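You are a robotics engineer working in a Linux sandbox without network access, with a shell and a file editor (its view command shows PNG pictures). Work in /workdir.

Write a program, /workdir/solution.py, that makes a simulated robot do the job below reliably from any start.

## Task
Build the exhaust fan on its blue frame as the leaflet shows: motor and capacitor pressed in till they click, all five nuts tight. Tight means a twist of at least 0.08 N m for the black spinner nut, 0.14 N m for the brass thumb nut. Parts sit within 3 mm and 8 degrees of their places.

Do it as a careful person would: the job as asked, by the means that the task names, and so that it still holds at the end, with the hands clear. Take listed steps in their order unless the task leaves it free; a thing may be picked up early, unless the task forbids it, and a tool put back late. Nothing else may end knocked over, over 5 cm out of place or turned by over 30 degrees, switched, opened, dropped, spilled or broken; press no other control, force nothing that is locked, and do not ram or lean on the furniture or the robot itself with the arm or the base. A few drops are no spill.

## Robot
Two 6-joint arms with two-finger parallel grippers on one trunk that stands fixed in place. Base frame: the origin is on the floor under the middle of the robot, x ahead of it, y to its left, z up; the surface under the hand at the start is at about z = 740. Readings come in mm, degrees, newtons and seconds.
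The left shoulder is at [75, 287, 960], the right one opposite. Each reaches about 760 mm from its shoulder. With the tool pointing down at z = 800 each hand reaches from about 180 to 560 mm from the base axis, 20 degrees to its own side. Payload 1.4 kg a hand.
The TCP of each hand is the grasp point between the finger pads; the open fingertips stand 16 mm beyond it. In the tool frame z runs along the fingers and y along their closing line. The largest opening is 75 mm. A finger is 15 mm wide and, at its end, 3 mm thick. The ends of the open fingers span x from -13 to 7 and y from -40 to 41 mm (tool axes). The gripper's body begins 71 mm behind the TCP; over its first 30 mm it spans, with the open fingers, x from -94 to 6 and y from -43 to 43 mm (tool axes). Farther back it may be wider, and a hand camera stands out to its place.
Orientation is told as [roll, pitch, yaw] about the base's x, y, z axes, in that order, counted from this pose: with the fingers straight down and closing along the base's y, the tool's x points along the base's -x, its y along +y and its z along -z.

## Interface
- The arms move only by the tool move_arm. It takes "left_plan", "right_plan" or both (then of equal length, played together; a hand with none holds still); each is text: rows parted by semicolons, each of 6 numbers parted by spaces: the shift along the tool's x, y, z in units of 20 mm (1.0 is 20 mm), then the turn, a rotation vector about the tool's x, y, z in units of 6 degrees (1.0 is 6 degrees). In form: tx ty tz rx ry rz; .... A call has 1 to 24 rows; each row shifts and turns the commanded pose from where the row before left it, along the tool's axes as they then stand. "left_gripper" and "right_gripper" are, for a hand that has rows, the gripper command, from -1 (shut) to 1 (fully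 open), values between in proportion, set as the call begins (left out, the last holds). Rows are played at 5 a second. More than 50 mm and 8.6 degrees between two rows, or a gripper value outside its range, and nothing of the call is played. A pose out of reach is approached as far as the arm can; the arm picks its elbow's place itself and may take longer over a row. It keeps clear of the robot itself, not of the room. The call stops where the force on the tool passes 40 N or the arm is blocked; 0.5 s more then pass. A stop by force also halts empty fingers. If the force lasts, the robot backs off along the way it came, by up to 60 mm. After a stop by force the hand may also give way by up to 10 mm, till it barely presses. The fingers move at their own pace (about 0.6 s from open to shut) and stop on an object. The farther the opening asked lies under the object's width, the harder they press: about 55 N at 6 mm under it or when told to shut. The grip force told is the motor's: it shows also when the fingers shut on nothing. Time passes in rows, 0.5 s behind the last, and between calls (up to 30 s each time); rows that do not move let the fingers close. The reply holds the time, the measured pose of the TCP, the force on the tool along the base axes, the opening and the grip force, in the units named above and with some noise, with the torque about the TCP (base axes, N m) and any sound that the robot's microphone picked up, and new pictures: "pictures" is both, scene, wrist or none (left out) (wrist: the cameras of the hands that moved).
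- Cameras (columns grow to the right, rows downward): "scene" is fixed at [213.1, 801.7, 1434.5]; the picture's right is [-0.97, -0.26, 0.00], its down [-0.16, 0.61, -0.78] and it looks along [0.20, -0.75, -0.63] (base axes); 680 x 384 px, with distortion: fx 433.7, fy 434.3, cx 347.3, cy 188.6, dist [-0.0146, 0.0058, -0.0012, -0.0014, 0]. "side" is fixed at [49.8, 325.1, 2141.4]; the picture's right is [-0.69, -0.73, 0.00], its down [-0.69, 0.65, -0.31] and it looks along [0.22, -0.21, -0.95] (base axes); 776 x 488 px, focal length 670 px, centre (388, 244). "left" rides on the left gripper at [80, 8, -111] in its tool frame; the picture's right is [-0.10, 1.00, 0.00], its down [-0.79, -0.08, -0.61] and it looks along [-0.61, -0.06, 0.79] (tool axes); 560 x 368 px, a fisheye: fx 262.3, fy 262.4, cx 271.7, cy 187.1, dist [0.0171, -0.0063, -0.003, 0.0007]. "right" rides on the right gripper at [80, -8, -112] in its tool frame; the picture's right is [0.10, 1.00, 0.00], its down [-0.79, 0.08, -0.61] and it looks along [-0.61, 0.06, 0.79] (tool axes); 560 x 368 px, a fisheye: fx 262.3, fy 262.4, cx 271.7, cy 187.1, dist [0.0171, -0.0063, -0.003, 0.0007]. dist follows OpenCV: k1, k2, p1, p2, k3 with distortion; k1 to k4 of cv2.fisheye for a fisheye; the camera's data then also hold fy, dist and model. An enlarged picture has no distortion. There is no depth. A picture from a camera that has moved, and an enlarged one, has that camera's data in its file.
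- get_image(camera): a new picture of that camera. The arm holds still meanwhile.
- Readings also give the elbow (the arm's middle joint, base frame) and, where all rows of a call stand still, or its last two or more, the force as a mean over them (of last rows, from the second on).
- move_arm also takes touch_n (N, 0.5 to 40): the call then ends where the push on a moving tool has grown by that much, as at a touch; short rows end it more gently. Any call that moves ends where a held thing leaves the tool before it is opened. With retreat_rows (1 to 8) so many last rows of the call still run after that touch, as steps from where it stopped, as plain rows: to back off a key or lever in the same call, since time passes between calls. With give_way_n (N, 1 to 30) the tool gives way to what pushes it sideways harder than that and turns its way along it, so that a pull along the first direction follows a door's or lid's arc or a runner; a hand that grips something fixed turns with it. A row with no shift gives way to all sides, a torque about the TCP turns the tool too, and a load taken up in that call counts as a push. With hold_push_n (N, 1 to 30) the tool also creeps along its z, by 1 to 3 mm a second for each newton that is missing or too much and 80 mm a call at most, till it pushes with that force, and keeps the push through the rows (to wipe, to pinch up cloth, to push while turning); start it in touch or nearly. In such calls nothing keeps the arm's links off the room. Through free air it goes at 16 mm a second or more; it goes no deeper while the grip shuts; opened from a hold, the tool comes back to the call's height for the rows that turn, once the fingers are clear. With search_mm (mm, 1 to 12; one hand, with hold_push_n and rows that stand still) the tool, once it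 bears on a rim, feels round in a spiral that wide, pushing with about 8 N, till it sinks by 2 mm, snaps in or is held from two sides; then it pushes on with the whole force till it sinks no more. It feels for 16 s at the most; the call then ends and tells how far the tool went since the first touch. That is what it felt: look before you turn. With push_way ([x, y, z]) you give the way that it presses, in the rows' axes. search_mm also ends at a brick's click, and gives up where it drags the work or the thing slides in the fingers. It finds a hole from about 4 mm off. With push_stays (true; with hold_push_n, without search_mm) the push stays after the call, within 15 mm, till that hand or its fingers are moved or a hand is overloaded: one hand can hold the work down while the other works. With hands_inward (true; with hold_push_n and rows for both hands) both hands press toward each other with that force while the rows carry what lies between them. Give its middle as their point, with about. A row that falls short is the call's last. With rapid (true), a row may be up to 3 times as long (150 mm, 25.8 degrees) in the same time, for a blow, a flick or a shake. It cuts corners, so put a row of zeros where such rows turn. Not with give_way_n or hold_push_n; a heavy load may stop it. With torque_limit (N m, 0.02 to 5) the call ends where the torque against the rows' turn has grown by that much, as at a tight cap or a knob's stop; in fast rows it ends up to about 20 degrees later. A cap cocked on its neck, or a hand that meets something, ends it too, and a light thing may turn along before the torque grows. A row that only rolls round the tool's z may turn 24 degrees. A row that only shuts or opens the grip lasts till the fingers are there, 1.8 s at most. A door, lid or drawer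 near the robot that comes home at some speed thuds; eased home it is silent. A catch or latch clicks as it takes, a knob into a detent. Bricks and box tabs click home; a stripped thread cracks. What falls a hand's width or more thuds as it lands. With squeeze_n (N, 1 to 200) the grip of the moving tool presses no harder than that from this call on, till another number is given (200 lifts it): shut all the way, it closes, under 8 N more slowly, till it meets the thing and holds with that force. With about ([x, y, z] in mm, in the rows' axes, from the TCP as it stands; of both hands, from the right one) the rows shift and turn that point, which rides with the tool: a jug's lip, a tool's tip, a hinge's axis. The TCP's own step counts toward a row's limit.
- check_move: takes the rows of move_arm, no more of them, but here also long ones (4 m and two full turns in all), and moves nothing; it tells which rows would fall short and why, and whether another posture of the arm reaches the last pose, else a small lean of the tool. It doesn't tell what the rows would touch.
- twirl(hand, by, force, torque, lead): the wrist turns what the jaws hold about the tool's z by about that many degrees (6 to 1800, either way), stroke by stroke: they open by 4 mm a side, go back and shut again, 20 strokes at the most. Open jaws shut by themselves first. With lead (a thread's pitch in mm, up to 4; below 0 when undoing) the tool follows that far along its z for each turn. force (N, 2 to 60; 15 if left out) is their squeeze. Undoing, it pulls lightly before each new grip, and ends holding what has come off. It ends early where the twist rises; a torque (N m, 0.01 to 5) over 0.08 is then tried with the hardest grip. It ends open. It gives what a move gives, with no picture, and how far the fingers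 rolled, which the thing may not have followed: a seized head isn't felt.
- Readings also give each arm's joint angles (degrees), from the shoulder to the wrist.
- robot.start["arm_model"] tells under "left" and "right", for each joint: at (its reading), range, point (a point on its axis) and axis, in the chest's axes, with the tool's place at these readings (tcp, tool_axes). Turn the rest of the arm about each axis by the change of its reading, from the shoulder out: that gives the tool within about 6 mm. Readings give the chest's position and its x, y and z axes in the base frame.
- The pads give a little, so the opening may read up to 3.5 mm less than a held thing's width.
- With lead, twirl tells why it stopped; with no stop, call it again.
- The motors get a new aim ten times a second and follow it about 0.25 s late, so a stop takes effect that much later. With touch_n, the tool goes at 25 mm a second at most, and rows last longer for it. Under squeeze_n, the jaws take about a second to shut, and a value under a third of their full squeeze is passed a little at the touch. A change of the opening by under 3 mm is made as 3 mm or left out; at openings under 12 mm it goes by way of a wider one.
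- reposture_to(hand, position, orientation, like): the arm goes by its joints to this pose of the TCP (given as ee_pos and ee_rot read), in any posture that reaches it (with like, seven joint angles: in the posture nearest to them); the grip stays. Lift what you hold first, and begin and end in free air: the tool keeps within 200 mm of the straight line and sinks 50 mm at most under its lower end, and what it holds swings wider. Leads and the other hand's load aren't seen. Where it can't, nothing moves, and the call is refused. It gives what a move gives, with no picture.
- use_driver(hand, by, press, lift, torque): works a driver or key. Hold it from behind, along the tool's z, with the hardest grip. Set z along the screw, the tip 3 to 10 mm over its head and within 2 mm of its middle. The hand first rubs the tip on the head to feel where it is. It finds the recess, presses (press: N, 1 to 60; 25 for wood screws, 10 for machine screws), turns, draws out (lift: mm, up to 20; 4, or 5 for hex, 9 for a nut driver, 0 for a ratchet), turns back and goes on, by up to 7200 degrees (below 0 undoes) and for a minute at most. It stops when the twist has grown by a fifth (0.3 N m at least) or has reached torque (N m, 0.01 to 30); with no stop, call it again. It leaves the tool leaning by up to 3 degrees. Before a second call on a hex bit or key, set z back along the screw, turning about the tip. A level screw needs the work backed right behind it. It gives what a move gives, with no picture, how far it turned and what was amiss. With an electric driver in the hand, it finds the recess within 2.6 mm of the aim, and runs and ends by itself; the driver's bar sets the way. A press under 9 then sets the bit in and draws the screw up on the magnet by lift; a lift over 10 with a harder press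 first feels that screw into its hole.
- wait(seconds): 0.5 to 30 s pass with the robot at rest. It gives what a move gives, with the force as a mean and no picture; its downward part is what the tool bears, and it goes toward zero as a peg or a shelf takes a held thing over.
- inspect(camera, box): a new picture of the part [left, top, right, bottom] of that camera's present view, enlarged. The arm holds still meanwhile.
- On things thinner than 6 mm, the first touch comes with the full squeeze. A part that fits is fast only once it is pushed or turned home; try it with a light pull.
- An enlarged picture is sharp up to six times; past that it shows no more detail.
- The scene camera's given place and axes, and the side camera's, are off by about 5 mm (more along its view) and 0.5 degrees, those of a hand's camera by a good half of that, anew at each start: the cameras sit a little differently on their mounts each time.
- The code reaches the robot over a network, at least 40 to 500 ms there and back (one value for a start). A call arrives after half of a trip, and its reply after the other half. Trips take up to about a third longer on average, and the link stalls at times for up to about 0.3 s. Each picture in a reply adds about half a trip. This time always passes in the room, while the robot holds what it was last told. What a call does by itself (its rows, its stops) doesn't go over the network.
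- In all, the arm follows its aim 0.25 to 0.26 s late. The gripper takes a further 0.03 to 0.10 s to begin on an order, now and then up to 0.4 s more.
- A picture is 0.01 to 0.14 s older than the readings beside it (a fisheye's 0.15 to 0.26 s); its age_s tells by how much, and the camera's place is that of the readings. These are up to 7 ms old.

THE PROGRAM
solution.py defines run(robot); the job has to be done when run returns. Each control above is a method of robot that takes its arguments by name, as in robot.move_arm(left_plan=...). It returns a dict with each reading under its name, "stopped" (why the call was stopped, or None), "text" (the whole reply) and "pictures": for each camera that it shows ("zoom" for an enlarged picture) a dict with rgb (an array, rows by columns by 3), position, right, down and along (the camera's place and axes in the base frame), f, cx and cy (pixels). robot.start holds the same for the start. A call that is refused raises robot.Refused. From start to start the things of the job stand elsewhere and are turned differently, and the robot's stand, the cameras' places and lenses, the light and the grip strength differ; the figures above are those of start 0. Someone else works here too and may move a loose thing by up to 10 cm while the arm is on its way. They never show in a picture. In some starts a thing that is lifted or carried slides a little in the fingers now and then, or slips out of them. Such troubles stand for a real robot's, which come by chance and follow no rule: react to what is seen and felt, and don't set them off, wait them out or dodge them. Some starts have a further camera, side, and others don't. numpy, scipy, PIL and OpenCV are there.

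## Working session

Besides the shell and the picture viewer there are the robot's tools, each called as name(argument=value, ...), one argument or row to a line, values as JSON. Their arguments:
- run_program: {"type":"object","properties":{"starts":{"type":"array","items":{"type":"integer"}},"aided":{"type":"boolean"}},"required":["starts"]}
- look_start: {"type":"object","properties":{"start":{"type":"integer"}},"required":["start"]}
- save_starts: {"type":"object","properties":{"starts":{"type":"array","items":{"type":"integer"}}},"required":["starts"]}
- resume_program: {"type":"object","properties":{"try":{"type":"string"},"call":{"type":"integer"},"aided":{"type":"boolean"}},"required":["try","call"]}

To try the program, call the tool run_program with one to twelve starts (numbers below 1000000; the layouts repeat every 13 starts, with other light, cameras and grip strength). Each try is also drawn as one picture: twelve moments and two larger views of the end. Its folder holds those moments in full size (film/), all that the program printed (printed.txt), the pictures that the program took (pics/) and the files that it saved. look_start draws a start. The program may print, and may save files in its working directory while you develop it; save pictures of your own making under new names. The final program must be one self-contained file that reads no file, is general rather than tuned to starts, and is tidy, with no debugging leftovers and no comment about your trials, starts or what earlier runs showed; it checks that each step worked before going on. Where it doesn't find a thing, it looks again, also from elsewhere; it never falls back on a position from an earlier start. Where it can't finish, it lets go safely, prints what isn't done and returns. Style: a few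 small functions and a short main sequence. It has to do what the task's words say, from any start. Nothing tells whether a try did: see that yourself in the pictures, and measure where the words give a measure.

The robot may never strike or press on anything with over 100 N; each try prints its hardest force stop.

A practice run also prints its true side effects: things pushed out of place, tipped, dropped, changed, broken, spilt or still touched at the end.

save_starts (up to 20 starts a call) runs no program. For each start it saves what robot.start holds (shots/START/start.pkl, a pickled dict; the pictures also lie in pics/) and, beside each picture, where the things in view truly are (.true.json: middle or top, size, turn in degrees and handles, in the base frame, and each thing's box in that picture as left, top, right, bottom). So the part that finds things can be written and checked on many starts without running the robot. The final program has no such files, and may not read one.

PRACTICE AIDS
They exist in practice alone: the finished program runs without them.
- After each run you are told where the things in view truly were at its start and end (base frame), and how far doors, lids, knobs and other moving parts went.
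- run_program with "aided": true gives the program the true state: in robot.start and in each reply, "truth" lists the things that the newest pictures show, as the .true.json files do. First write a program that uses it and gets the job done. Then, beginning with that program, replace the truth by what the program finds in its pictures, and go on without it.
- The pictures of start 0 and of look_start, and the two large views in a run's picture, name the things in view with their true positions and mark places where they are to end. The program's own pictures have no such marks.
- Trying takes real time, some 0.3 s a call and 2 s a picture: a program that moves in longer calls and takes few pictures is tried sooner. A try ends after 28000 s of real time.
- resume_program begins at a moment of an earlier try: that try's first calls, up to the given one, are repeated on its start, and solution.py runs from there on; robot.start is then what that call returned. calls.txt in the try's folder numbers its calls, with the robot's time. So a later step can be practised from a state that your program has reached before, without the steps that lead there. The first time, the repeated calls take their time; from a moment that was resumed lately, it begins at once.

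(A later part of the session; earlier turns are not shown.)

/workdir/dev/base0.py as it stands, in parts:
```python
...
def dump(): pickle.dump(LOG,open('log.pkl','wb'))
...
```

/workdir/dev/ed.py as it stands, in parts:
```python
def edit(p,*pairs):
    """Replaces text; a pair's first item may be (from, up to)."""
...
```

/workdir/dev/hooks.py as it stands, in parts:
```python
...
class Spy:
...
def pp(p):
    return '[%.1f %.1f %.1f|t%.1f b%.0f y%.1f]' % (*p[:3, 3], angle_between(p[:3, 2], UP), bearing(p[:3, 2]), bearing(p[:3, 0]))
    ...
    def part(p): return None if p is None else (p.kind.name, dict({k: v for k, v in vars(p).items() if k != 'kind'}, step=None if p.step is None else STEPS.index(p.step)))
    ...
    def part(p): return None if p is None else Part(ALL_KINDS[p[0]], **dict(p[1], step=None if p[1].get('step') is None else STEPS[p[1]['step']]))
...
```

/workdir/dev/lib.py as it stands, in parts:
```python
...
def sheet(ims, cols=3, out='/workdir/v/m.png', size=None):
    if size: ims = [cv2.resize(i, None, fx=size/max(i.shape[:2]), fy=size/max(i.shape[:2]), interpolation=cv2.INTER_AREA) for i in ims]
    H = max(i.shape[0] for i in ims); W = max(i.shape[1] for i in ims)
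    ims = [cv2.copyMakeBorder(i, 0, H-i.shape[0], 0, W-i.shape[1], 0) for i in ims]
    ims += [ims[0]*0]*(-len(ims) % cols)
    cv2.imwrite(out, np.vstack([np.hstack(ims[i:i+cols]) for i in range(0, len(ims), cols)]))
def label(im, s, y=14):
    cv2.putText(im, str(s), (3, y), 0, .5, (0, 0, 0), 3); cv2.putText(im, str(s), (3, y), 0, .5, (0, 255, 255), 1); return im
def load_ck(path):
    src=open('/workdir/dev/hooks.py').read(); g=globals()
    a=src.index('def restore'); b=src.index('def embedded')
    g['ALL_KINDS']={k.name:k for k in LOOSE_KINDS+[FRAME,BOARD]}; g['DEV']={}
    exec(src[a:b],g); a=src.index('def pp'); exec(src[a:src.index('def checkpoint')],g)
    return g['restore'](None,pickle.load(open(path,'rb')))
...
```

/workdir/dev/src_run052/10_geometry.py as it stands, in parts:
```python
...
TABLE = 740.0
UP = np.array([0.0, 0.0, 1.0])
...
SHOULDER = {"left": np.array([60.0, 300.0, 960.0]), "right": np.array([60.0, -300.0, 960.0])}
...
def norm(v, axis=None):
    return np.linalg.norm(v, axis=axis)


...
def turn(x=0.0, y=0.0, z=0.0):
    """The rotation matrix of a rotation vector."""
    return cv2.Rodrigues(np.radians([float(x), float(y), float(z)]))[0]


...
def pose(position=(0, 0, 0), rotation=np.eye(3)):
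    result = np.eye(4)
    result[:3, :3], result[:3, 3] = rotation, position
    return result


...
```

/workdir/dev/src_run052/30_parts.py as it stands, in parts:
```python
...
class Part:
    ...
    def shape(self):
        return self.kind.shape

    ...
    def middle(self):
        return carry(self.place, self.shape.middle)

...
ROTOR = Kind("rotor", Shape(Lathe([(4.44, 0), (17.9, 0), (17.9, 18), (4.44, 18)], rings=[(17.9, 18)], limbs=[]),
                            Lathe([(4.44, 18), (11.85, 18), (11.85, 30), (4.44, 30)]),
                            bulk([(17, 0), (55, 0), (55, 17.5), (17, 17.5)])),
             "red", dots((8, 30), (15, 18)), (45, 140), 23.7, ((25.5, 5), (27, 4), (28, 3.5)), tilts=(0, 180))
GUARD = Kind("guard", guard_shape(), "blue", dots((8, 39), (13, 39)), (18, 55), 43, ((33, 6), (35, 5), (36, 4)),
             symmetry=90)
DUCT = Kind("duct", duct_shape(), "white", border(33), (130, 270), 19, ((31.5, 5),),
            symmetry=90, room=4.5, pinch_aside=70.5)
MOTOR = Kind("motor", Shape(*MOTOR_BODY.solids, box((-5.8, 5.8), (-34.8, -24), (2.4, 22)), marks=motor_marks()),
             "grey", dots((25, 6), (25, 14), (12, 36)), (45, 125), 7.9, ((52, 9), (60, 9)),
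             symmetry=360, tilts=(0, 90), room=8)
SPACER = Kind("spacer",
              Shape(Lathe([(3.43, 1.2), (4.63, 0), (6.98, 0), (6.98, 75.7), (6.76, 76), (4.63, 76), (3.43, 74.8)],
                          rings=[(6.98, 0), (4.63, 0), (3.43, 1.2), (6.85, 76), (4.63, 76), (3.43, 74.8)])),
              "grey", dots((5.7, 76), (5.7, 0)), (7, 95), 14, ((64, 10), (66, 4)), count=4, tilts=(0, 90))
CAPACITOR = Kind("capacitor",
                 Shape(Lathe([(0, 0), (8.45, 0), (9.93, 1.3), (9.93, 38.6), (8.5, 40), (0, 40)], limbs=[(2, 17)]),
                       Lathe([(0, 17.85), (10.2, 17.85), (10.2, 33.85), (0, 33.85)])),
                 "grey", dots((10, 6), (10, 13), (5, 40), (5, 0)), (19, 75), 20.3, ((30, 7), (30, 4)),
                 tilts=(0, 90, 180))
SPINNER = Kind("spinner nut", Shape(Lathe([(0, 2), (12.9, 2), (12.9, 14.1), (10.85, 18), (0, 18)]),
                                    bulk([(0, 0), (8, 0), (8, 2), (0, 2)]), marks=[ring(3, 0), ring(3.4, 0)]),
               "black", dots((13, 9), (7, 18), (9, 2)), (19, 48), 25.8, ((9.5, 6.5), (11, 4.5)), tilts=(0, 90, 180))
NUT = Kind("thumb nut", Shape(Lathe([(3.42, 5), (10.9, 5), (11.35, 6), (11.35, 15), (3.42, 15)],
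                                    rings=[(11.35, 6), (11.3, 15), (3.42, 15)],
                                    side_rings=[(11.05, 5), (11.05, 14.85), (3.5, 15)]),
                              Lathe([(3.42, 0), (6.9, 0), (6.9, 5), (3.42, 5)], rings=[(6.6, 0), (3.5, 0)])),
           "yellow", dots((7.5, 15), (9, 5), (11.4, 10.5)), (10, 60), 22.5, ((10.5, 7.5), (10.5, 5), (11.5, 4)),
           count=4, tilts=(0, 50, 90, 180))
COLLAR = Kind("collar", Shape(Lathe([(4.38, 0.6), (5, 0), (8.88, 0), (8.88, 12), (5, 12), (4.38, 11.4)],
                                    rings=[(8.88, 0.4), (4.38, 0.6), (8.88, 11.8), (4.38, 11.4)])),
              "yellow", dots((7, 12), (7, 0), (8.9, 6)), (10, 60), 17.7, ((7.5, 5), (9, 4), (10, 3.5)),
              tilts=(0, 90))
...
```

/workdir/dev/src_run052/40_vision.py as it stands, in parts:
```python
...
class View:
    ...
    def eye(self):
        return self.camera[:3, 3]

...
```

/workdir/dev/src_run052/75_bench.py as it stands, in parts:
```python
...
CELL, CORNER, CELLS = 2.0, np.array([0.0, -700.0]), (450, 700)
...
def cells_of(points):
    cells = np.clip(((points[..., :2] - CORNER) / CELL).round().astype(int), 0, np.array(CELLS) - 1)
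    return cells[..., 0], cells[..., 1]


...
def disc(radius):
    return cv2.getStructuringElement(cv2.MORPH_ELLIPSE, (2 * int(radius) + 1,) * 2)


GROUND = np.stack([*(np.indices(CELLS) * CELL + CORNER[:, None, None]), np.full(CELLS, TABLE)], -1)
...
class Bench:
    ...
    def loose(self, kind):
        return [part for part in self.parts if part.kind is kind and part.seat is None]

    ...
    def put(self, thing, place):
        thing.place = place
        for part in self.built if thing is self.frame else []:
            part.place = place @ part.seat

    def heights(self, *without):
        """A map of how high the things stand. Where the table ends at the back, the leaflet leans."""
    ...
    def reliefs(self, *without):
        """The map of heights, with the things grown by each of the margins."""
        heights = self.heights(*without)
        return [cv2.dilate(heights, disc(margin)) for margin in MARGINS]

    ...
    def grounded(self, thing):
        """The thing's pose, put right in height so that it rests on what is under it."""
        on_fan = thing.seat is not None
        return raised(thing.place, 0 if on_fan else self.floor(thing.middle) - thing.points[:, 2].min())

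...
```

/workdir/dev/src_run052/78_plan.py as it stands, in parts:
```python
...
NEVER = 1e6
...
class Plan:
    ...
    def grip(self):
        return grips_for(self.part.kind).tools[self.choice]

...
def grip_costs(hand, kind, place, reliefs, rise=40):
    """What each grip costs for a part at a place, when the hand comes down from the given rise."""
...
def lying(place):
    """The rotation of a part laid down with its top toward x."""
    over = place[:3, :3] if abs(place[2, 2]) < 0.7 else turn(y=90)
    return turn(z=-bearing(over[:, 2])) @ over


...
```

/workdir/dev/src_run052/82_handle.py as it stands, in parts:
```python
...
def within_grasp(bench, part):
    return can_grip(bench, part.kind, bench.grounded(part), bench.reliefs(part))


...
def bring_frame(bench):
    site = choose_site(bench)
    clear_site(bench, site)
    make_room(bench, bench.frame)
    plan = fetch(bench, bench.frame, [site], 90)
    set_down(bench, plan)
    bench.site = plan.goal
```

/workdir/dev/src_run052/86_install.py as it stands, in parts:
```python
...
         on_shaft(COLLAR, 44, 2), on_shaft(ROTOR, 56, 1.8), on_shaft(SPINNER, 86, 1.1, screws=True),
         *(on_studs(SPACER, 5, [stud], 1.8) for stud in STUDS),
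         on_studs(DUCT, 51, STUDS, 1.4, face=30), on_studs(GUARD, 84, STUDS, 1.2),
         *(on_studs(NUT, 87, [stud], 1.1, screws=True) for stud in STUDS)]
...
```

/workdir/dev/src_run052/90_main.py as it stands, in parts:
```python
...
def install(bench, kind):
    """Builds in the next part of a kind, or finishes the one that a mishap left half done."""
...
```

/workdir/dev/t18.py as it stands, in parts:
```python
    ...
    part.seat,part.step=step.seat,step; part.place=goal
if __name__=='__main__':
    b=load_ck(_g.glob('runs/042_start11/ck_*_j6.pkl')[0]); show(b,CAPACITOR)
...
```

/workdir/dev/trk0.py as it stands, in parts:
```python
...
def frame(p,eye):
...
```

View /workdir/v/m.png

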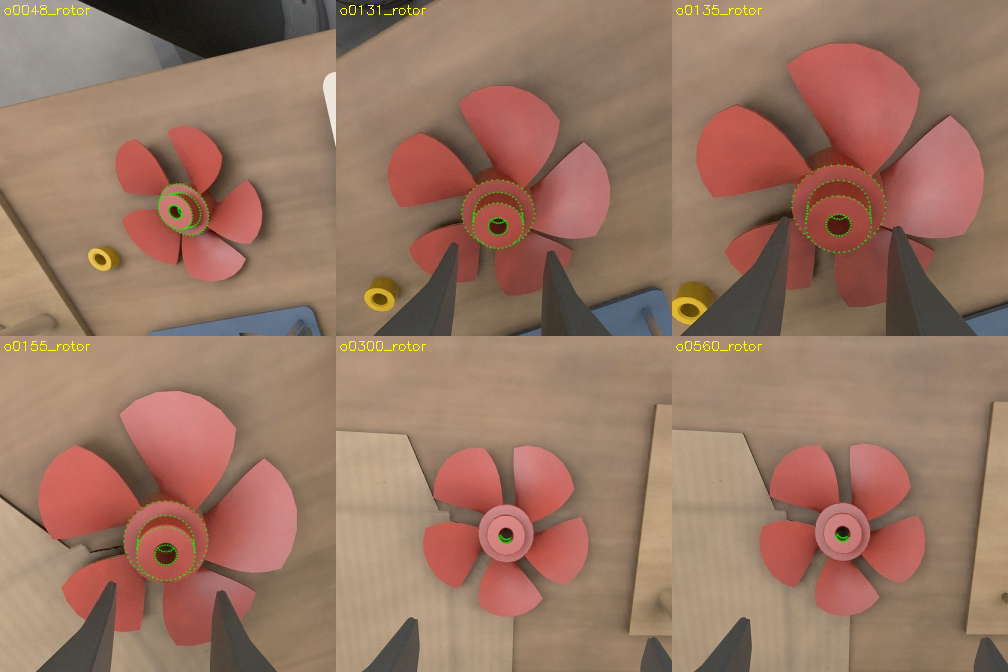

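```bash
cd /workdir && sed -n '/JOB 1/,/JOB 2/p' runs/052_start838528/dev.txt | grep -E "^      |lacking" | cut -c1-100; grep -A17 "PARTS" runs/052_start852843/dev.txt | grep -E "thumb|capac|PARTS|rotor|collar"| cut -c1-100; grep -E "examine (thumb|capac)" runs/052_start852843/dev.txt | awk '{m=($4=="thumb")?$7:$6; if (m>0.5) print}' | cut -c1-100 | sed -n '1,60p' | grep -E "\[(2[789]|3[01]|6[89]|7[01])[0-9]\.|#13|#14"; ls runs/052_start852843/ck*
```

```text
 160.5 #91 PARTS lacking [] 
      frame [587.5 1.6 740.0|t0.0 b-0 y-169.7] 
      duct [392.6 304.2 740.5|t0.5 b-9 y38.1] 
      collar [400.2 -371.3 740.1|t0.5 b97 y-0.0] 
      thumb nut [657.6 -147.5 740.0|t0.1 b152 y-0.0] 
      thumb nut [540.5 -367.8 740.0|t0.3 b153 y-0.0] 
      spinner nut [373.4 -201.7 748.0|t0.2 b93 y-0.0] 
      rotor [390.7 6.3 740.2|t0.2 b-8 y0.0] 
      spacer [463.9 -200.7 748.1|t0.9 b96 y0.0] 
      guard [687.7 234.7 740.2|t0.2 b-94 y76.9] 
      spacer [461.1 -301.0 748.1|t0.9 b42 y-0.0] 
      spacer [463.2 -250.6 748.1|t0.8 b73 y0.1] 
      spacer [466.0 -148.4 748.0|t0.1 b-113 y0.0] 
      motor [711.3 -405.2 764.9|t90.1 b178 y-92.5] 
      thumb nut [369.5 -149.8 748.0|t0.1 b138 y0.0] 
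      capacitor [549.7 -286.4 749.9|t88.9 b171 y-141.5] 
      thumb nut [477.9 135.7 740.0|t0.2 b-146 y-0.0] 
      board [420.3 -221.0 740.0|t0.0 b0 y-1.7]
 179.5 #95 PARTS lacking [] 
      collar [269.1 -217.1 740.0|t0.1 b135 y0.0] 
      thumb nut [498.5 -346.1 740.0|t0.2 b81 y-0.0] 
      thumb nut [561.2 -275.1 740.0|t0.2 b150 y-0.0] 
      rotor [322.9 -5.8 740.4|t0.4 b-59 y0.0] 
      thumb nut [448.2 -277.7 745.5|t52.2 b3 y-0.1] 
      thumb nut [294.7 -168.3 751.4|t90.3 b-176 y49.6] 
      capacitor [707.3 -301.6 750.3|t90.2 b124 y11.7] 
 662.5 #373 PARTS lacking [] 
      collar [506.1 -258.6 740.0|t0.1 b162 y-0.0] 
      thumb nut [560.7 -271.9 740.0|t0.2 b147 y-0.0] 
      thumb nut [498.1 -343.3 740.0|t0.3 b79 y-0.0] 
      rotor [620.4 -354.5 740.2|t0.2 b31 y0.0] 
      thumb nut [294.6 -167.6 751.3|t89.7 b-176 y-129.0] 
      thumb nut [447.6 -274.8 745.5|t52.0 b3 y-12.0] 
      capacitor [705.3 -297.5 750.3|t90.2 b125 y6.5] 
 112.0 #62   examine thumb nut mark 0.70 [294.4 -169.4 750.4|t90.3 b-176 y49.6] 
 166.5 #87   examine capacitor mark 0.61 [702.8 -299.8 748.4|t90.0 b125 y3.0] 
 174.6 #92   examine capacitor mark 0.69 [682.9 -268.1 751.7|t89.8 b-56 y11.7] 
 327.0 #183   examine thumb nut mark 0.73 [293.5 -169.8 750.0|t89.9 b-176 y-120.5] 
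 379.8 #207   examine capacitor mark 0.68 [700.4 -297.5 748.2|t89.8 b125 y144.1] 
 594.3 #339   examine thumb nut mark 0.72 [294.1 -169.0 750.1|t89.7 b-176 y-129.0] 
 652.6 #366   examine capacitor mark 0.60 [702.6 -295.9 748.5|t90.1 b125 y-106.8] 
 657.4 #370   examine capacitor mark 0.68 [704.1 -297.1 751.4|t90.2 b125 y6.5] 
 761.5 #422   examine thumb nut mark 0.78 [294.0 -170.3 750.0|t89.8 b-176 y-126.6] 
 814.7 #449   examine capacitor mark 0.61 [703.6 -295.6 748.9|t90.2 b125 y-111.3] 
 819.3 #453   examine capacitor mark 0.69 [682.7 -263.7 751.6|t89.7 b-55 y11.2] 
1015.8 #576   examine thumb nut mark 0.72 [293.7 -168.0 750.4|t89.5 b-177 y118.6] 
1059.0 #599   examine capacitor mark 0.68 [700.9 -294.3 748.0|t90.0 b125 y43.7] 
1074.9 #605   examine capacitor mark 0.53 [704.0 -295.9 748.0|t90.4 b124 y-46.1] moved [ 5.6 -1.4 -2
1074.9 #605   examine capacitor mark 0.53 [704.1 -295.9 747.9|t90.2 b124 y-15.3] moved [ 5.6 -1.4  2
1316.7 #774   examine thumb nut mark 0.72 [294.6 -169.6 750.1|t90.1 b-176 y-13.1] 
1984.7 #1192   examine thumb nut mark 0.58 [303.8 246.2 746.1|t0.6 b-109 y50.0] moved [ 3.8  6.2  6.
2000.6 #1198   examine thumb nut mark 0.87 [302.2 244.2 740.2|t0.8 b-75 y50.6] moved [-1.6 -1.9  0.2
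2005.2 #1203   examine thumb nut mark 0.70 [301.7 243.3 739.9|t0.9 b-45 y51.5] moved [-0.5 -0.9 -0.2
2344.1 #1335   examine thumb nut mark 0.85 [498.3 -345.0 740.3|t0.3 b-11 y-0.1] moved [-0.5 -1.   0.
2347.4 #1339   examine thumb nut mark 0.74 [497.9 -345.0 739.3|t0.5 b30 y0.0] moved [-0.4 -0.  -0.8 
2548.4 #1414   examine thumb nut mark 0.85 [290.5 -168.6 750.4|t91.9 b-175 y-54.9] 
2573.1 #1422   examine thumb nut mark 0.67 [286.2 -169.7 752.1|t90.1 b-175 y-82.6] moved [-4.1 -2.3 
2578.2 #1428   examine thumb nut mark 0.66 [285.7 -169.8 751.3|t89.9 b-175 y-87.1] moved [-0.6 -0.2 
2602.6 #1448   examine thumb nut mark 0.63 [502.0 -229.3 752.1|t89.9 b-89 y-1.5] moved [10.   3.2  0
2623.1 #1455   examine thumb nut mark 0.58 [499.6 -227.3 751.2|t89.8 b-90 y-2.8] moved [-2.4  2.  -0
2628.2 #1461   examine thumb nut mark 0.59 [499.2 -226.8 750.4|t89.9 b-90 y-0.6] moved [-0.5  0.5 -0
runs/052_start852843/ck_1032_j13.pkl
runs/052_start852843/ck_1063_j14.pkl
runs/052_start852843/ck_1098_j15.pkl
runs/052_start852843/ck_1138_j16.pkl
runs/052_start852843/ck_1262_j17.pkl
runs/052_start852843/ck_1330_j18.pkl
runs/052_start852843/ck_1393_j19.pkl
runs/052_start852843/ck_1576_j20.pkl
runs/052_start852843/ck_275_j3.pkl
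runs/052_start852843/ck_317_j4.pkl
runs/052_start852843/ck_373_j5.pkl
runs/052_start852843/ck_42_j1.pkl
runs/052_start852843/ck_525_j6.pkl
runs/052_start852843/ck_709_j7.pkl
runs/052_start852843/ck_743_j8.pkl
runs/052_start852843/ck_832_j9.pkl
runs/052_start852843/ck_936_j10.pkl
runs/052_start852843/ck_95_j2.pkl
runs/052_start852843/ck_966_j11.pkl
runs/052_start852843/ck_999_j12.pkl
```

```bash
cd /workdir && cat > dev/t53.py <<'E'
exec(open('/workdir/dev/lib.py').read())
def draw(b,extra=None):
    H=b.heights(); im=np.clip((H-TABLE)*6+40*(H>TABLE),0,255).astype(np.uint8); im=cv2.cvtColor(im,cv2.COLOR_GRAY2BGR)
    im[...,1]=np.maximum(im[...,1],60*b.bare); im[...,0]=np.maximum(im[...,0],90*(b.inland>8))
    return np.ascontiguousarray(im[50:420,80:620][::-1,::-1])
b=load_ck('/workdir/runs/052_start838528/ck_91_j2.pkl')
ims=[draw(b)]
b2=load_ck(sorted(_g.glob('/workdir/runs/052_start838528/ck_*_j3.pkl'))[0]); ims.append(draw(b2))
b=load_ck('/workdir/runs/052_start852843/ck_1393_j19.pkl'); ims.append(draw(b))
print(pp(b.board.place),[pp(p.place) for p in b.loose(NUT)])
p=b.loose(NUT)[0]; rel=b.reliefs(p)
for h in b.hands: print(h.side,(grip_costs(h,NUT,b.grounded(p),rel)<NEVER).sum(), pp(b.grounded(p)))
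b=load_ck('/workdir/runs/052_start852843/ck_525_j6.pkl'); ims.append(draw(b))
p=b.loose(CAPACITOR)[0]; rel=b.reliefs(p)
for h in b.hands: print(h.side,(grip_costs(h,CAPACITOR,b.grounded(p),rel)<NEVER).sum(), pp(b.grounded(p)))
sheet(ims,2)
E
python3 dev/t53.py
```

```text
[367.6 -254.5 740.0|t0.0 b0 y1.9] ['[295.0 -168.4 751.3|t90.1 b-176 y-13.1]']
left 0 [295.0 -168.4 751.3|t90.1 b-176 y-13.1]
right 0 [295.0 -168.4 751.3|t90.1 b-176 y-13.1]
left 0 [707.1 -297.1 750.3|t90.3 b125 y11.2]
right 0 [707.1 -297.1 750.3|t90.3 b125 y11.2]
```

View /workdir/v/m.png

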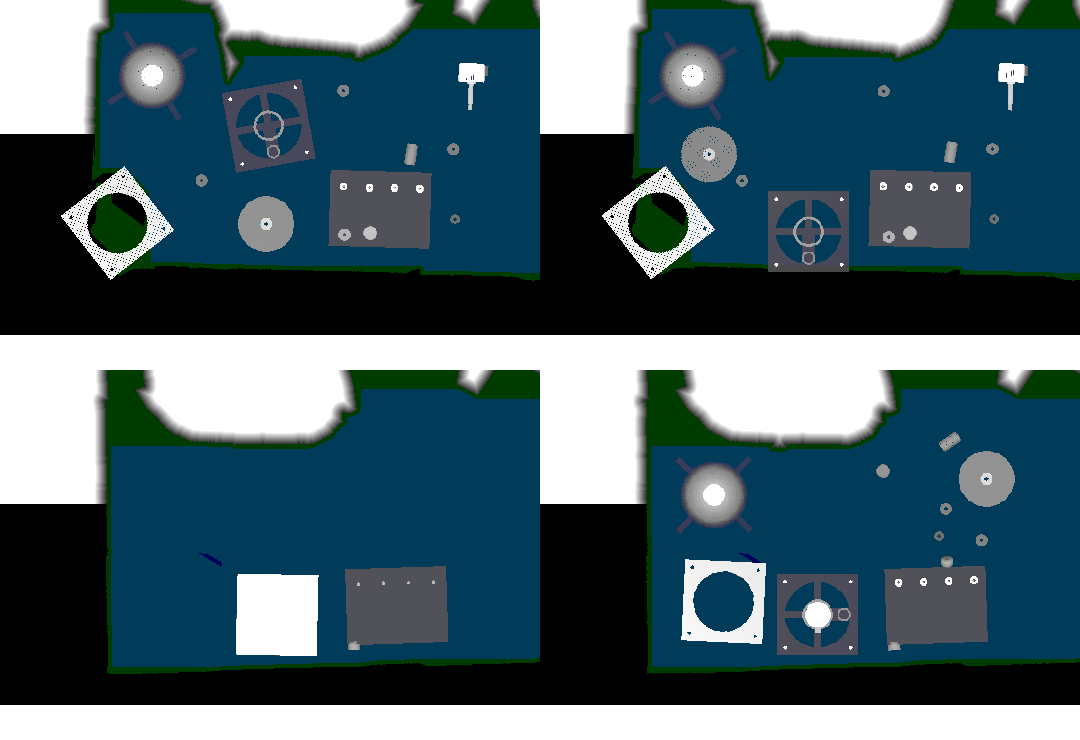

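```bash
cd /workdir
python3 - <<'E'
import json,glob,numpy as np
f=sorted(glob.glob('/workdir/shots/0/pics/*.true.json'))
d=json.load(open(f[0])); print(type(d), (d if isinstance(d,list) else d.get('things'))[0])
for s in range(13):
    T={}
    for f in glob.glob('/workdir/shots/%d/pics/*.true.json'%s):
        d=json.load(open(f))
        for t in (d if isinstance(d,list) else d['things']): T[(t['name'],tuple(np.round(t['centre'])))]=t
    row=[]
    for w,a in (('frame','F'),('duct','D'),('guard','G'),('rotor','R'),('motor','M'),('capac','Ca'),('collar','co'),('spinner','S'),('thumb','n'),('spacer','s')):
        ts=[t for (n,c),t in T.items() if w in n]
        if w=='spacer': ts=[dict(centre=np.mean([t['centre'] for t in ts],0),tilt=0)]
        row+=['%s%.0f,%.0f%s'%(a,*t['centre'][:2],'/%.0f'%t['tilt'] if 5<t['tilt'] and a not in('M','Ca') else '') for t in ts]
    print(s,' '.join(row))
E
for r in runs/052_*; do python3 - $r <<'E' &
import sys
exec(open('/workdir/dev/lib.py').read())
b=load_ck(_g.glob(sys.argv[1]+'/ck_*_j2.pkl')[0]); I=b.inland>0
xs=GROUND[:,0,0]; ys=GROUND[0,:,1]
print(int(sys.argv[1].split('start')[1])%13,'front',xs[I[:,350].argmax()],'back',[xs[len(xs)-1-I[::-1,350+k].argmax()] for k in (100,50,0,-50,-100,-150)],'y',ys[I[230].argmax()],ys[len(ys)-1-I[230,::-1].argmax()],'frame x %.0f board %s'%(b.frame.place[0,3],pp(b.board.place)))
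E
wait; done
```

```text
<class 'dict'> {'name': 'blue exhaust fan frame', 'centre': [466.0, 63.0, 791.0], 'size': [160.0, 160.0, 101.0], 'yaw': -93.0, 'tilt': 0, 'foot_top_z': [740.0, 841.0], 'box': [213, 140, 310, 248]}
0 F466,63 D375,307 G557,255 R282,52 M569,-94 Ca447,-293 co451,-110 S346,-288 n238,-323 n490,-210 n286,-319 n213,-138 s368,-160
1 F456,104 D307,321 G508,404 R286,116 M540,235 Ca556,-180 co309,25 S471,-207 n434,-47 n584,146 n482,-99 n631,-108 s353,-129
2 F584,14 D386,310 G682,248 R394,12 M673,-393 Ca541,-269 co409,-356 S375,-202 n473,140 n659,-131 n549,-349 n370,-148 s468,-210
3 F468,115 D310,339 G526,355 R296,157 M481,-28 Ca595,200 co469,-168 S605,-59 n302,39 n533,-140 n263,-58 n460,-124 s374,-141
4 F521,-34 D392,157 G598,176 R334,-19 M520,-200 Ca694,-295 co265,-224 S638,-165 n499,-354 n565,-284 n285,-176/90 n456,-283/52 s418,-260
5 F573,98 D377,337 G582,344 R340,130 M606,-101 Ca485,-17 co495,-161 S503,-74 n530,-295 n324,30 n504,-232 n310,-42 s404,-57
6 F560,68 D346,373 G590,363 R354,50 M642,-226 Ca468,-266 co297,-76 S574,-317 n522,-254 n631,-118 n503,-194 n310,-287 s402,-149
7 F546,68 D299,235 G537,312 R286,26 M575,-89 Ca608,-304 co278,-67 S463,-206 n392,-13 n551,-276 n445,-72 n232,-217 s368,-210
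8 F462,103 D312,366 G528,327 R282,164 M476,-65 Ca599,41 co289,15 S324,-60 n479,-193 n384,-265 n243,17 n649,-188 s368,-110
9 F503,143 D326,343 G550,386 R314,130 M577,-34 Ca532,-75 co462,-62 S410,-246 n295,-138 n499,-13 n457,-123 n235,-170 s368,-110
10 F447,184 D322,415 G520,365 R237,156 M463,-58 Ca578,-94 co267,264 S393,-225 n318,285 n504,-179 n262,-224 n342,30 s380,-53
11 F471,65 D295,302 G511,274 R268,86 M659,-282 Ca316,-325 co250,-31 S449,-133 n258,-297 n585,98 n540,-200 n597,-27 s368,-160
12 F528,42 D374,242 G580,295 R330,35 M522,-166 Ca295,-69 co305,-217 S547,-278 n346,-237 n597,-76 n722,-220 n321,-365 s418,-210
6 front 248.0 back [np.float64(716.0), np.float64(712.0), np.float64(708.0), np.float64(752.0), np.float64(896.0), np.float64(896.0)] y -690.0 330.0 frame x 560 board [350.5 -155.0 740.0|t0.0 b0 y-2.2]
9 front 206.0 back [np.float64(670.0), np.float64(672.0), np.float64(676.0), np.float64(742.0), np.float64(794.0), np.float64(794.0)] y -684.0 456.0 frame x 509 board [323.1 -117.2 740.0|t0.0 b0 y-0.0]
3 front 196.0 back [np.float64(656.0), np.float64(644.0), np.float64(652.0), np.float64(664.0), np.float64(802.0), np.float64(802.0)] y -690.0 462.0 frame x 463 board [320.4 -145.6 740.0|t0.0 b0 y1.6]
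0 front 196.0 back [np.float64(648.0), np.float64(642.0), np.float64(638.0), np.float64(672.0), np.float64(866.0), np.float64(866.0)] y -682.0 416.0 frame x 461 board [315.7 -161.1 740.0|t0.0 b0 y0.7]
1 front 204.0 back [np.float64(634.0), np.float64(636.0), np.float64(644.0), np.float64(856.0), np.float64(858.0), np.float64(858.0)] y -700.0 450.0 frame x 456 board [301.4 -134.7 740.0|t0.0 b0 y2.4]
7 front 200.0 back [np.float64(682.0), np.float64(652.0), np.float64(648.0), np.float64(652.0), np.float64(712.0), np.float64(780.0)] y -684.0 328.0 frame x 545 board [315.2 -217.5 740.0|t0.0 b0 y0.1]
5 front 244.0 back [np.float64(704.0), np.float64(698.0), np.float64(688.0), np.float64(714.0), np.float64(806.0), np.float64(806.0)] y -696.0 458.0 frame x 567 board [350.9 -63.7 740.0|t0.0 b0 y5.5]
11 front 200.0 back [np.float64(668.0), np.float64(640.0), np.float64(634.0), np.float64(632.0), np.float64(870.0), np.float64(870.0)] y -700.0 406.0 frame x 471 board [314.6 -167.0 740.0|t0.0 b0 y-0.8]
2 front 302.0 back [np.float64(820.0), np.float64(760.0), np.float64(734.0), np.float64(734.0), np.float64(730.0), np.float64(788.0)] y -692.0 256.0 frame x 588 board [420.3 -221.0 740.0|t0.0 b0 y-1.7]
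4 front 244.0 back [np.float64(694.0), np.float64(692.0), np.float64(688.0), np.float64(696.0), np.float64(806.0), np.float64(806.0)] y -688.0 320.0 frame x 515 board [368.1 -255.3 740.0|t0.0 b0 y1.7]
8 front 198.0 back [np.float64(670.0), np.float64(666.0), np.float64(658.0), np.float64(724.0), np.float64(798.0), np.float64(798.0)] y -690.0 456.0 frame x 461 board [317.2 -117.3 740.0|t0.0 b0 y-0.1]
12 front 256.0 back [np.float64(708.0), np.float64(716.0), np.float64(716.0), np.float64(752.0), np.float64(896.0), np.float64(896.0)] y -690.0 368.0 frame x 535 board [382.6 -210.5 740.0|t0.0 b0 y0.3]
```

```bash
cd /workdir && sed -n '1,45p' src/86_install.py && python3 - <<'E'
import sys
sys.path.insert(0,'/workdir/dev')
from ed import edit
edit('src/30_parts.py',('''((25.5, 5), (27, 4), (28, 3.5)), tilts=(0, 180))''','''((25.5, 5), (27, 4), (28, 3.5)))'''))
E
cat > dev/mc.py <<'E'
"""Offline Monte Carlo of the planner: python3 dev/mc.py first last [v]"""
exec(open('/workdir/dev/lib.py').read())
BASES=[_g.glob(r+'/ck_*_j2.pkl')[0] for r in sorted(_g.glob('/workdir/runs/052_*'))]
def layout(seed):
    rng=np.random.default_rng(seed); b=load_ck(BASES[seed%len(BASES)])
    inland=b.inland; x0=GROUND[:,0,0][(inland[:,350]>0).argmax()]; yl=GROUND[0,:,1][CELLS[1]-1-(inland[230,::-1]>0).argmax()]
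    def foot(t,m=0):
        im=np.zeros(CELLS,np.uint8); cv2.fillConvexPoly(im,cv2.convexHull(np.int32(np.c_[cells_of(t.points)[::-1]])),1); return cv2.dilate(im,disc(m))>0 if m else im>0
    small=[p for p in b.parts if p.kind in (MOTOR,CAPACITOR,COLLAR,SPINNER,NUT)]
    big=[b.frame]+[p for p in b.parts if p.kind in (DUCT,GUARD,ROTOR)]
    taken=np.zeros(CELLS,bool); board=foot(b.board)
    for p in b.loose(SPACER): taken|=foot(p,7)
    for t in big:
        old=t.place; others=np.any([foot(o) for o in big if o is not t]+[board],0)
        for _ in range(40):
            yaw=rng.uniform(0,360) if rng.random()<.4 or t.kind is GUARD else rng.normal(0,6)+90*rng.integers(4)
            t.place=pose(old[:3,3]+np.r_[rng.normal(0,18,2),0],turn(z=yaw))
            if not (foot(t,4)&others).any() and inland[cells_of(t.place[:3,3])]>25 and min(norm(t.middle[:2]-s[:2]) for s in SHOULDER.values())<640 and (b.heights(*b.things)[foot(t)]<TABLE+20).all(): break
        else: t.place=old
    for t in big: taken|=foot(t,7)
    base=b.heights(*b.things)
    for p in sorted(small,key=lambda p:-p.shape.reach):
        rot0=lying(p.place) if p.kind is MOTOR else turn(y=90) if p.kind is CAPACITOR else np.eye(3)
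        if p.kind is NUT and rng.random()<.08: rot0=turn(y=rng.choice([52,90]))
        for _ in range(3000):
            spot=np.array([x0+rng.uniform(15,470),yl-(rng.uniform(100,660) if rng.random()<.15 else rng.uniform(380,680)),TABLE])
            p.place=pose(spot,turn(z=rng.uniform(0,360))@rot0)@pose(-p.shape.middle*UP); p.place=b.grounded(p); f=foot(p)
            on=board[f].mean()
            if not (f&taken).any() and (on==0 or on==1 and p.kind is not MOTOR) and inland[cells_of(spot)]>12 and (base[f]<TABLE+1).all() and min(norm(spot[:2]-s[:2]) for s in SHOULDER.values())<(630 if p.kind is MOTOR else 670): break
        taken|=foot(p,8)
    return b
STORY=[]
def make_way(*a): pass
def pick(bench,plan):
    STORY.append('%s %s %s %s->%s'%(plan.part.kind.name,plan.hand.side[0],'F' if plan.final else 'v',pp(plan.part.place),pp(plan.goal))); plan.hand.load,plan.hand.plan=plan.part,plan; return True
def set_down(bench,plan): bench.put(plan.part,plan.goal); plan.hand.load=None
def insert(bench,hand,step,seat): pass
def make_fast(bench,hand):
    p=hand.load; hand.load=None; p.place=bench.frame.place@p.seat; p.done=p.fast=True
if os.path.exists('/workdir/dev/mc_patch.py'): exec(open('/workdir/dev/mc_patch.py').read())
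def trial(seed,verbose=False):
    b=layout(seed); STORY.clear(); t=time.time(); name='frame'
    try:
        bring_frame(b)
        for step in STEPS: name=step.kind.name; install(b,step.kind)
        r='ok'
    except Trouble as e:
        r='FAIL at %s: %s | %s'%(name,e,' '.join(pp(p.place) for p in b.things if p.seat is None and 'the %s '%p.kind.name in str(e)))
        pickle.dump((b.frame.place,[(p.kind.name,p.place,p.seat) for p in b.parts]),open('/workdir/v/mc_%d.pkl'%seed,'wb'))
    print(seed,r,'moves',len(STORY),'t %.0f'%(time.time()-t),flush=True)
    if verbose: print('\n'.join(STORY))
    return b
if __name__=='__main__' and len(sys.argv)>2:
    for seed in range(int(sys.argv[1]),int(sys.argv[2])): trial(seed,len(sys.argv)>3)
E
export OMP_NUM_THREADS=1 OPENBLAS_NUM_THREADS=1; (timeout 540 python3 dev/mc.py 0 30 > v/mc_a.txt 2>&1 &) ; timeout 540 python3 dev/mc.py 30 60 > v/mc_b.txt 2>&1; cat v/mc_a.txt v/mc_b.txt
```

```text
# ---------------------------------------------------------------- building parts in

@dataclass(eq=False)
class Step:
    kind: Kind
    seat: np.ndarray  # the part's pose in the frame's axes
    entry: float  # how far above its seat the part meets the rim or the tips that guide it
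    guides: list  # where that happens, in the frame's axes
    leeway: float  # how far aside it still finds its way in
    bite: float = 3  # how far past the rim or the tips it has to be for all of it, a key included, to be guided
    snaps: bool = False
    screws: bool = False

    @property
    def stall(self):
        """How far above its seat a light push leaves the part."""
        return self.entry - LEAD_IN if self.screws else 4 * self.snaps


def on_shaft(kind, z, leeway, **rest):
    return Step(kind, pose(z * UP), SHAFT_TOP - z, [(0, 0, SHAFT_TOP)], leeway, **rest)


def on_studs(kind, z, studs, leeway, face=0.0, **rest):
    tips = [(*stud, STUD_TOP) for stud in studs]
    return Step(kind, pose((*np.mean(studs, 0), z)), STUD_TOP - z - face, tips, leeway, **rest)


STEPS = [Step(MOTOR, pose(5 * UP), 15.5, [(0, 0, 20.5), (0, -30, 20.5)], 2, bite=4, snaps=True),
         Step(CAPACITOR, pose((*SMALL_CUP, 5)), 13.5, [(*SMALL_CUP, 18.5)], 1.7, bite=2.4, snaps=True),
         on_shaft(COLLAR, 44, 2), on_shaft(ROTOR, 56, 1.8), on_shaft(SPINNER, 86, 1.1, screws=True),
         *(on_studs(SPACER, 5, [stud], 1.8) for stud in STUDS),
         on_studs(DUCT, 51, STUDS, 1.4, face=30), on_studs(GUARD, 84, STUDS, 1.2),
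         *(on_studs(NUT, 87, [stud], 1.1, screws=True) for stud in STUDS)]
LEAD_IN = 5.0  # how far a nut drops over the tip of its thread
WIND_UP = np.array([0.5, 0, 0, 0, -1.1, 1.4])  # the joints that a descent hardly moves start it from this far aside
TRIALS = [(0, 0, 0), (0, 0, 0), (1, 0, 0), (-1, 0, 0), (0, 1, 0.5), (0, -1, -0.5), (0, 0, 0), (0, 0, 0.7), (0, 0, -0.7),
          (1.8, 0, 0), (-1.8, 0, 0), (0, 0, 0)]  # aside from where the camera sees the place: along x, along y, about z


def over_seat(bench, hand, seat, height):
    """The tool pose that has the held part so high above its seat."""
    return bench.frame.place @ raised(seat, height) @ inverse(hand.load.held)
0 ok moves 21 t 20
1 ok moves 23 t 24
2 ok moves 26 t 29
3 ok moves 25 t 26
4 ok moves 24 t 25
5 ok moves 20 t 13
6 ok moves 25 t 34
7 ok moves 23 t 22
8 FAIL at frame: there is no room to work on the frame |  moves 0 t 1
9 ok moves 21 t 14
10 ok moves 23 t 27
11 FAIL at collar: no grip takes the collar to its place | [433.6 -99.1 740.0|t0.0 b0 y-72.4] moves 11 t 13
12 ok moves 24 t 30
13 ok moves 22 t 17
14 ok moves 28 t 36
15 ok moves 25 t 49
16 ok moves 24 t 39
17 ok moves 23 t 29
18 ok moves 25 t 23
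19 ok moves 24 t 38
20 FAIL at frame: there is no room to work on the frame |  moves 0 t 0
21 ok moves 25 t 19
30 ok moves 24 t 24
31 ok moves 22 t 19
32 FAIL at frame: there is no room to work on the frame |  moves 0 t 1
33 ok moves 24 t 42
34 ok moves 23 t 21
35 ok moves 23 t 17
36 ok moves 22 t 21
37 FAIL at frame: no grip takes the thumb nut to its place | [228.2 -41.2 745.5|t52.0 b-87 y-87.0] [472.1 -146.7 740.0|t0.0 b0 y11.7] [275.4 42.6 740.0|t0.0 b0 y130.6] [627.1 -105.4 740.0|t0.0 b0 y78.6] moves 2 t 12
38 ok moves 24 t 24
39 ok moves 24 t 30
40 ok moves 24 t 28
41 ok moves 22 t 19
42 ok moves 22 t 16
43 ok moves 25 t 34
44 FAIL at frame: there is no room to work on the frame |  moves 0 t 0
45 ok moves 23 t 18
46 ok moves 25 t 28
47 FAIL at thumb nut: no grip takes the thumb nut to its place | [320.0 -358.0 740.0|t0.0 b0 y0.0] [642.3 -38.3 745.5|t52.0 b-20 y-19.6] [598.7 -175.4 740.0|t0.0 b0 y-156.8] moves 18 t 24
48 ok moves 22 t 20
49 ok moves 26 t 41
50 ok moves 26 t 26
51 ok moves 28 t 50
52 ok moves 22 t 22
```

```bash
cd /workdir && cat > dev/mcview.py <<'E'
import sys; seeds=[int(a) for a in sys.argv[1:]]; sys.argv=sys.argv[:1]
exec(open('/workdir/dev/mc.py').read())
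def draw(b):
    H=b.heights(); im=np.clip((H-TABLE)*3+60*(H>TABLE),0,255).astype(np.uint8); im=cv2.cvtColor(im,cv2.COLOR_GRAY2BGR)
    im[...,1]=np.maximum(im[...,1],40*b.bare); im[...,0]=np.maximum(im[...,0],70*(b.inland>8))
    return np.ascontiguousarray(im[70:400,120:590][::-1,::-1])
ims=[]
for s in seeds:
    b=layout(s); f,ps=pickle.load(open('/workdir/v/mc_%d.pkl'%s,'rb')); b.frame.place=f
    for p,(n,pl,seat) in zip(b.parts,ps): p.place,p.seat=pl,seat
    im=draw(b)
    for p in b.parts:
        if p.seat is None and not within_grasp(b,p):
            r,c=cells_of(p.middle); cv2.circle(im,(589-c,399-r),16,(0,0,255),1); print(s,p.kind.name,pp(p.place))
    ims.append(label(im,s))
sheet(ims,3 if len(ims)>4 else 2)
E
python3 dev/mcview.py 11 37 47
```

```text
11 collar [433.6 -99.1 740.0|t0.0 b0 y-72.4]
37 thumb nut [228.2 -41.2 745.5|t52.0 b-87 y-87.0]
```

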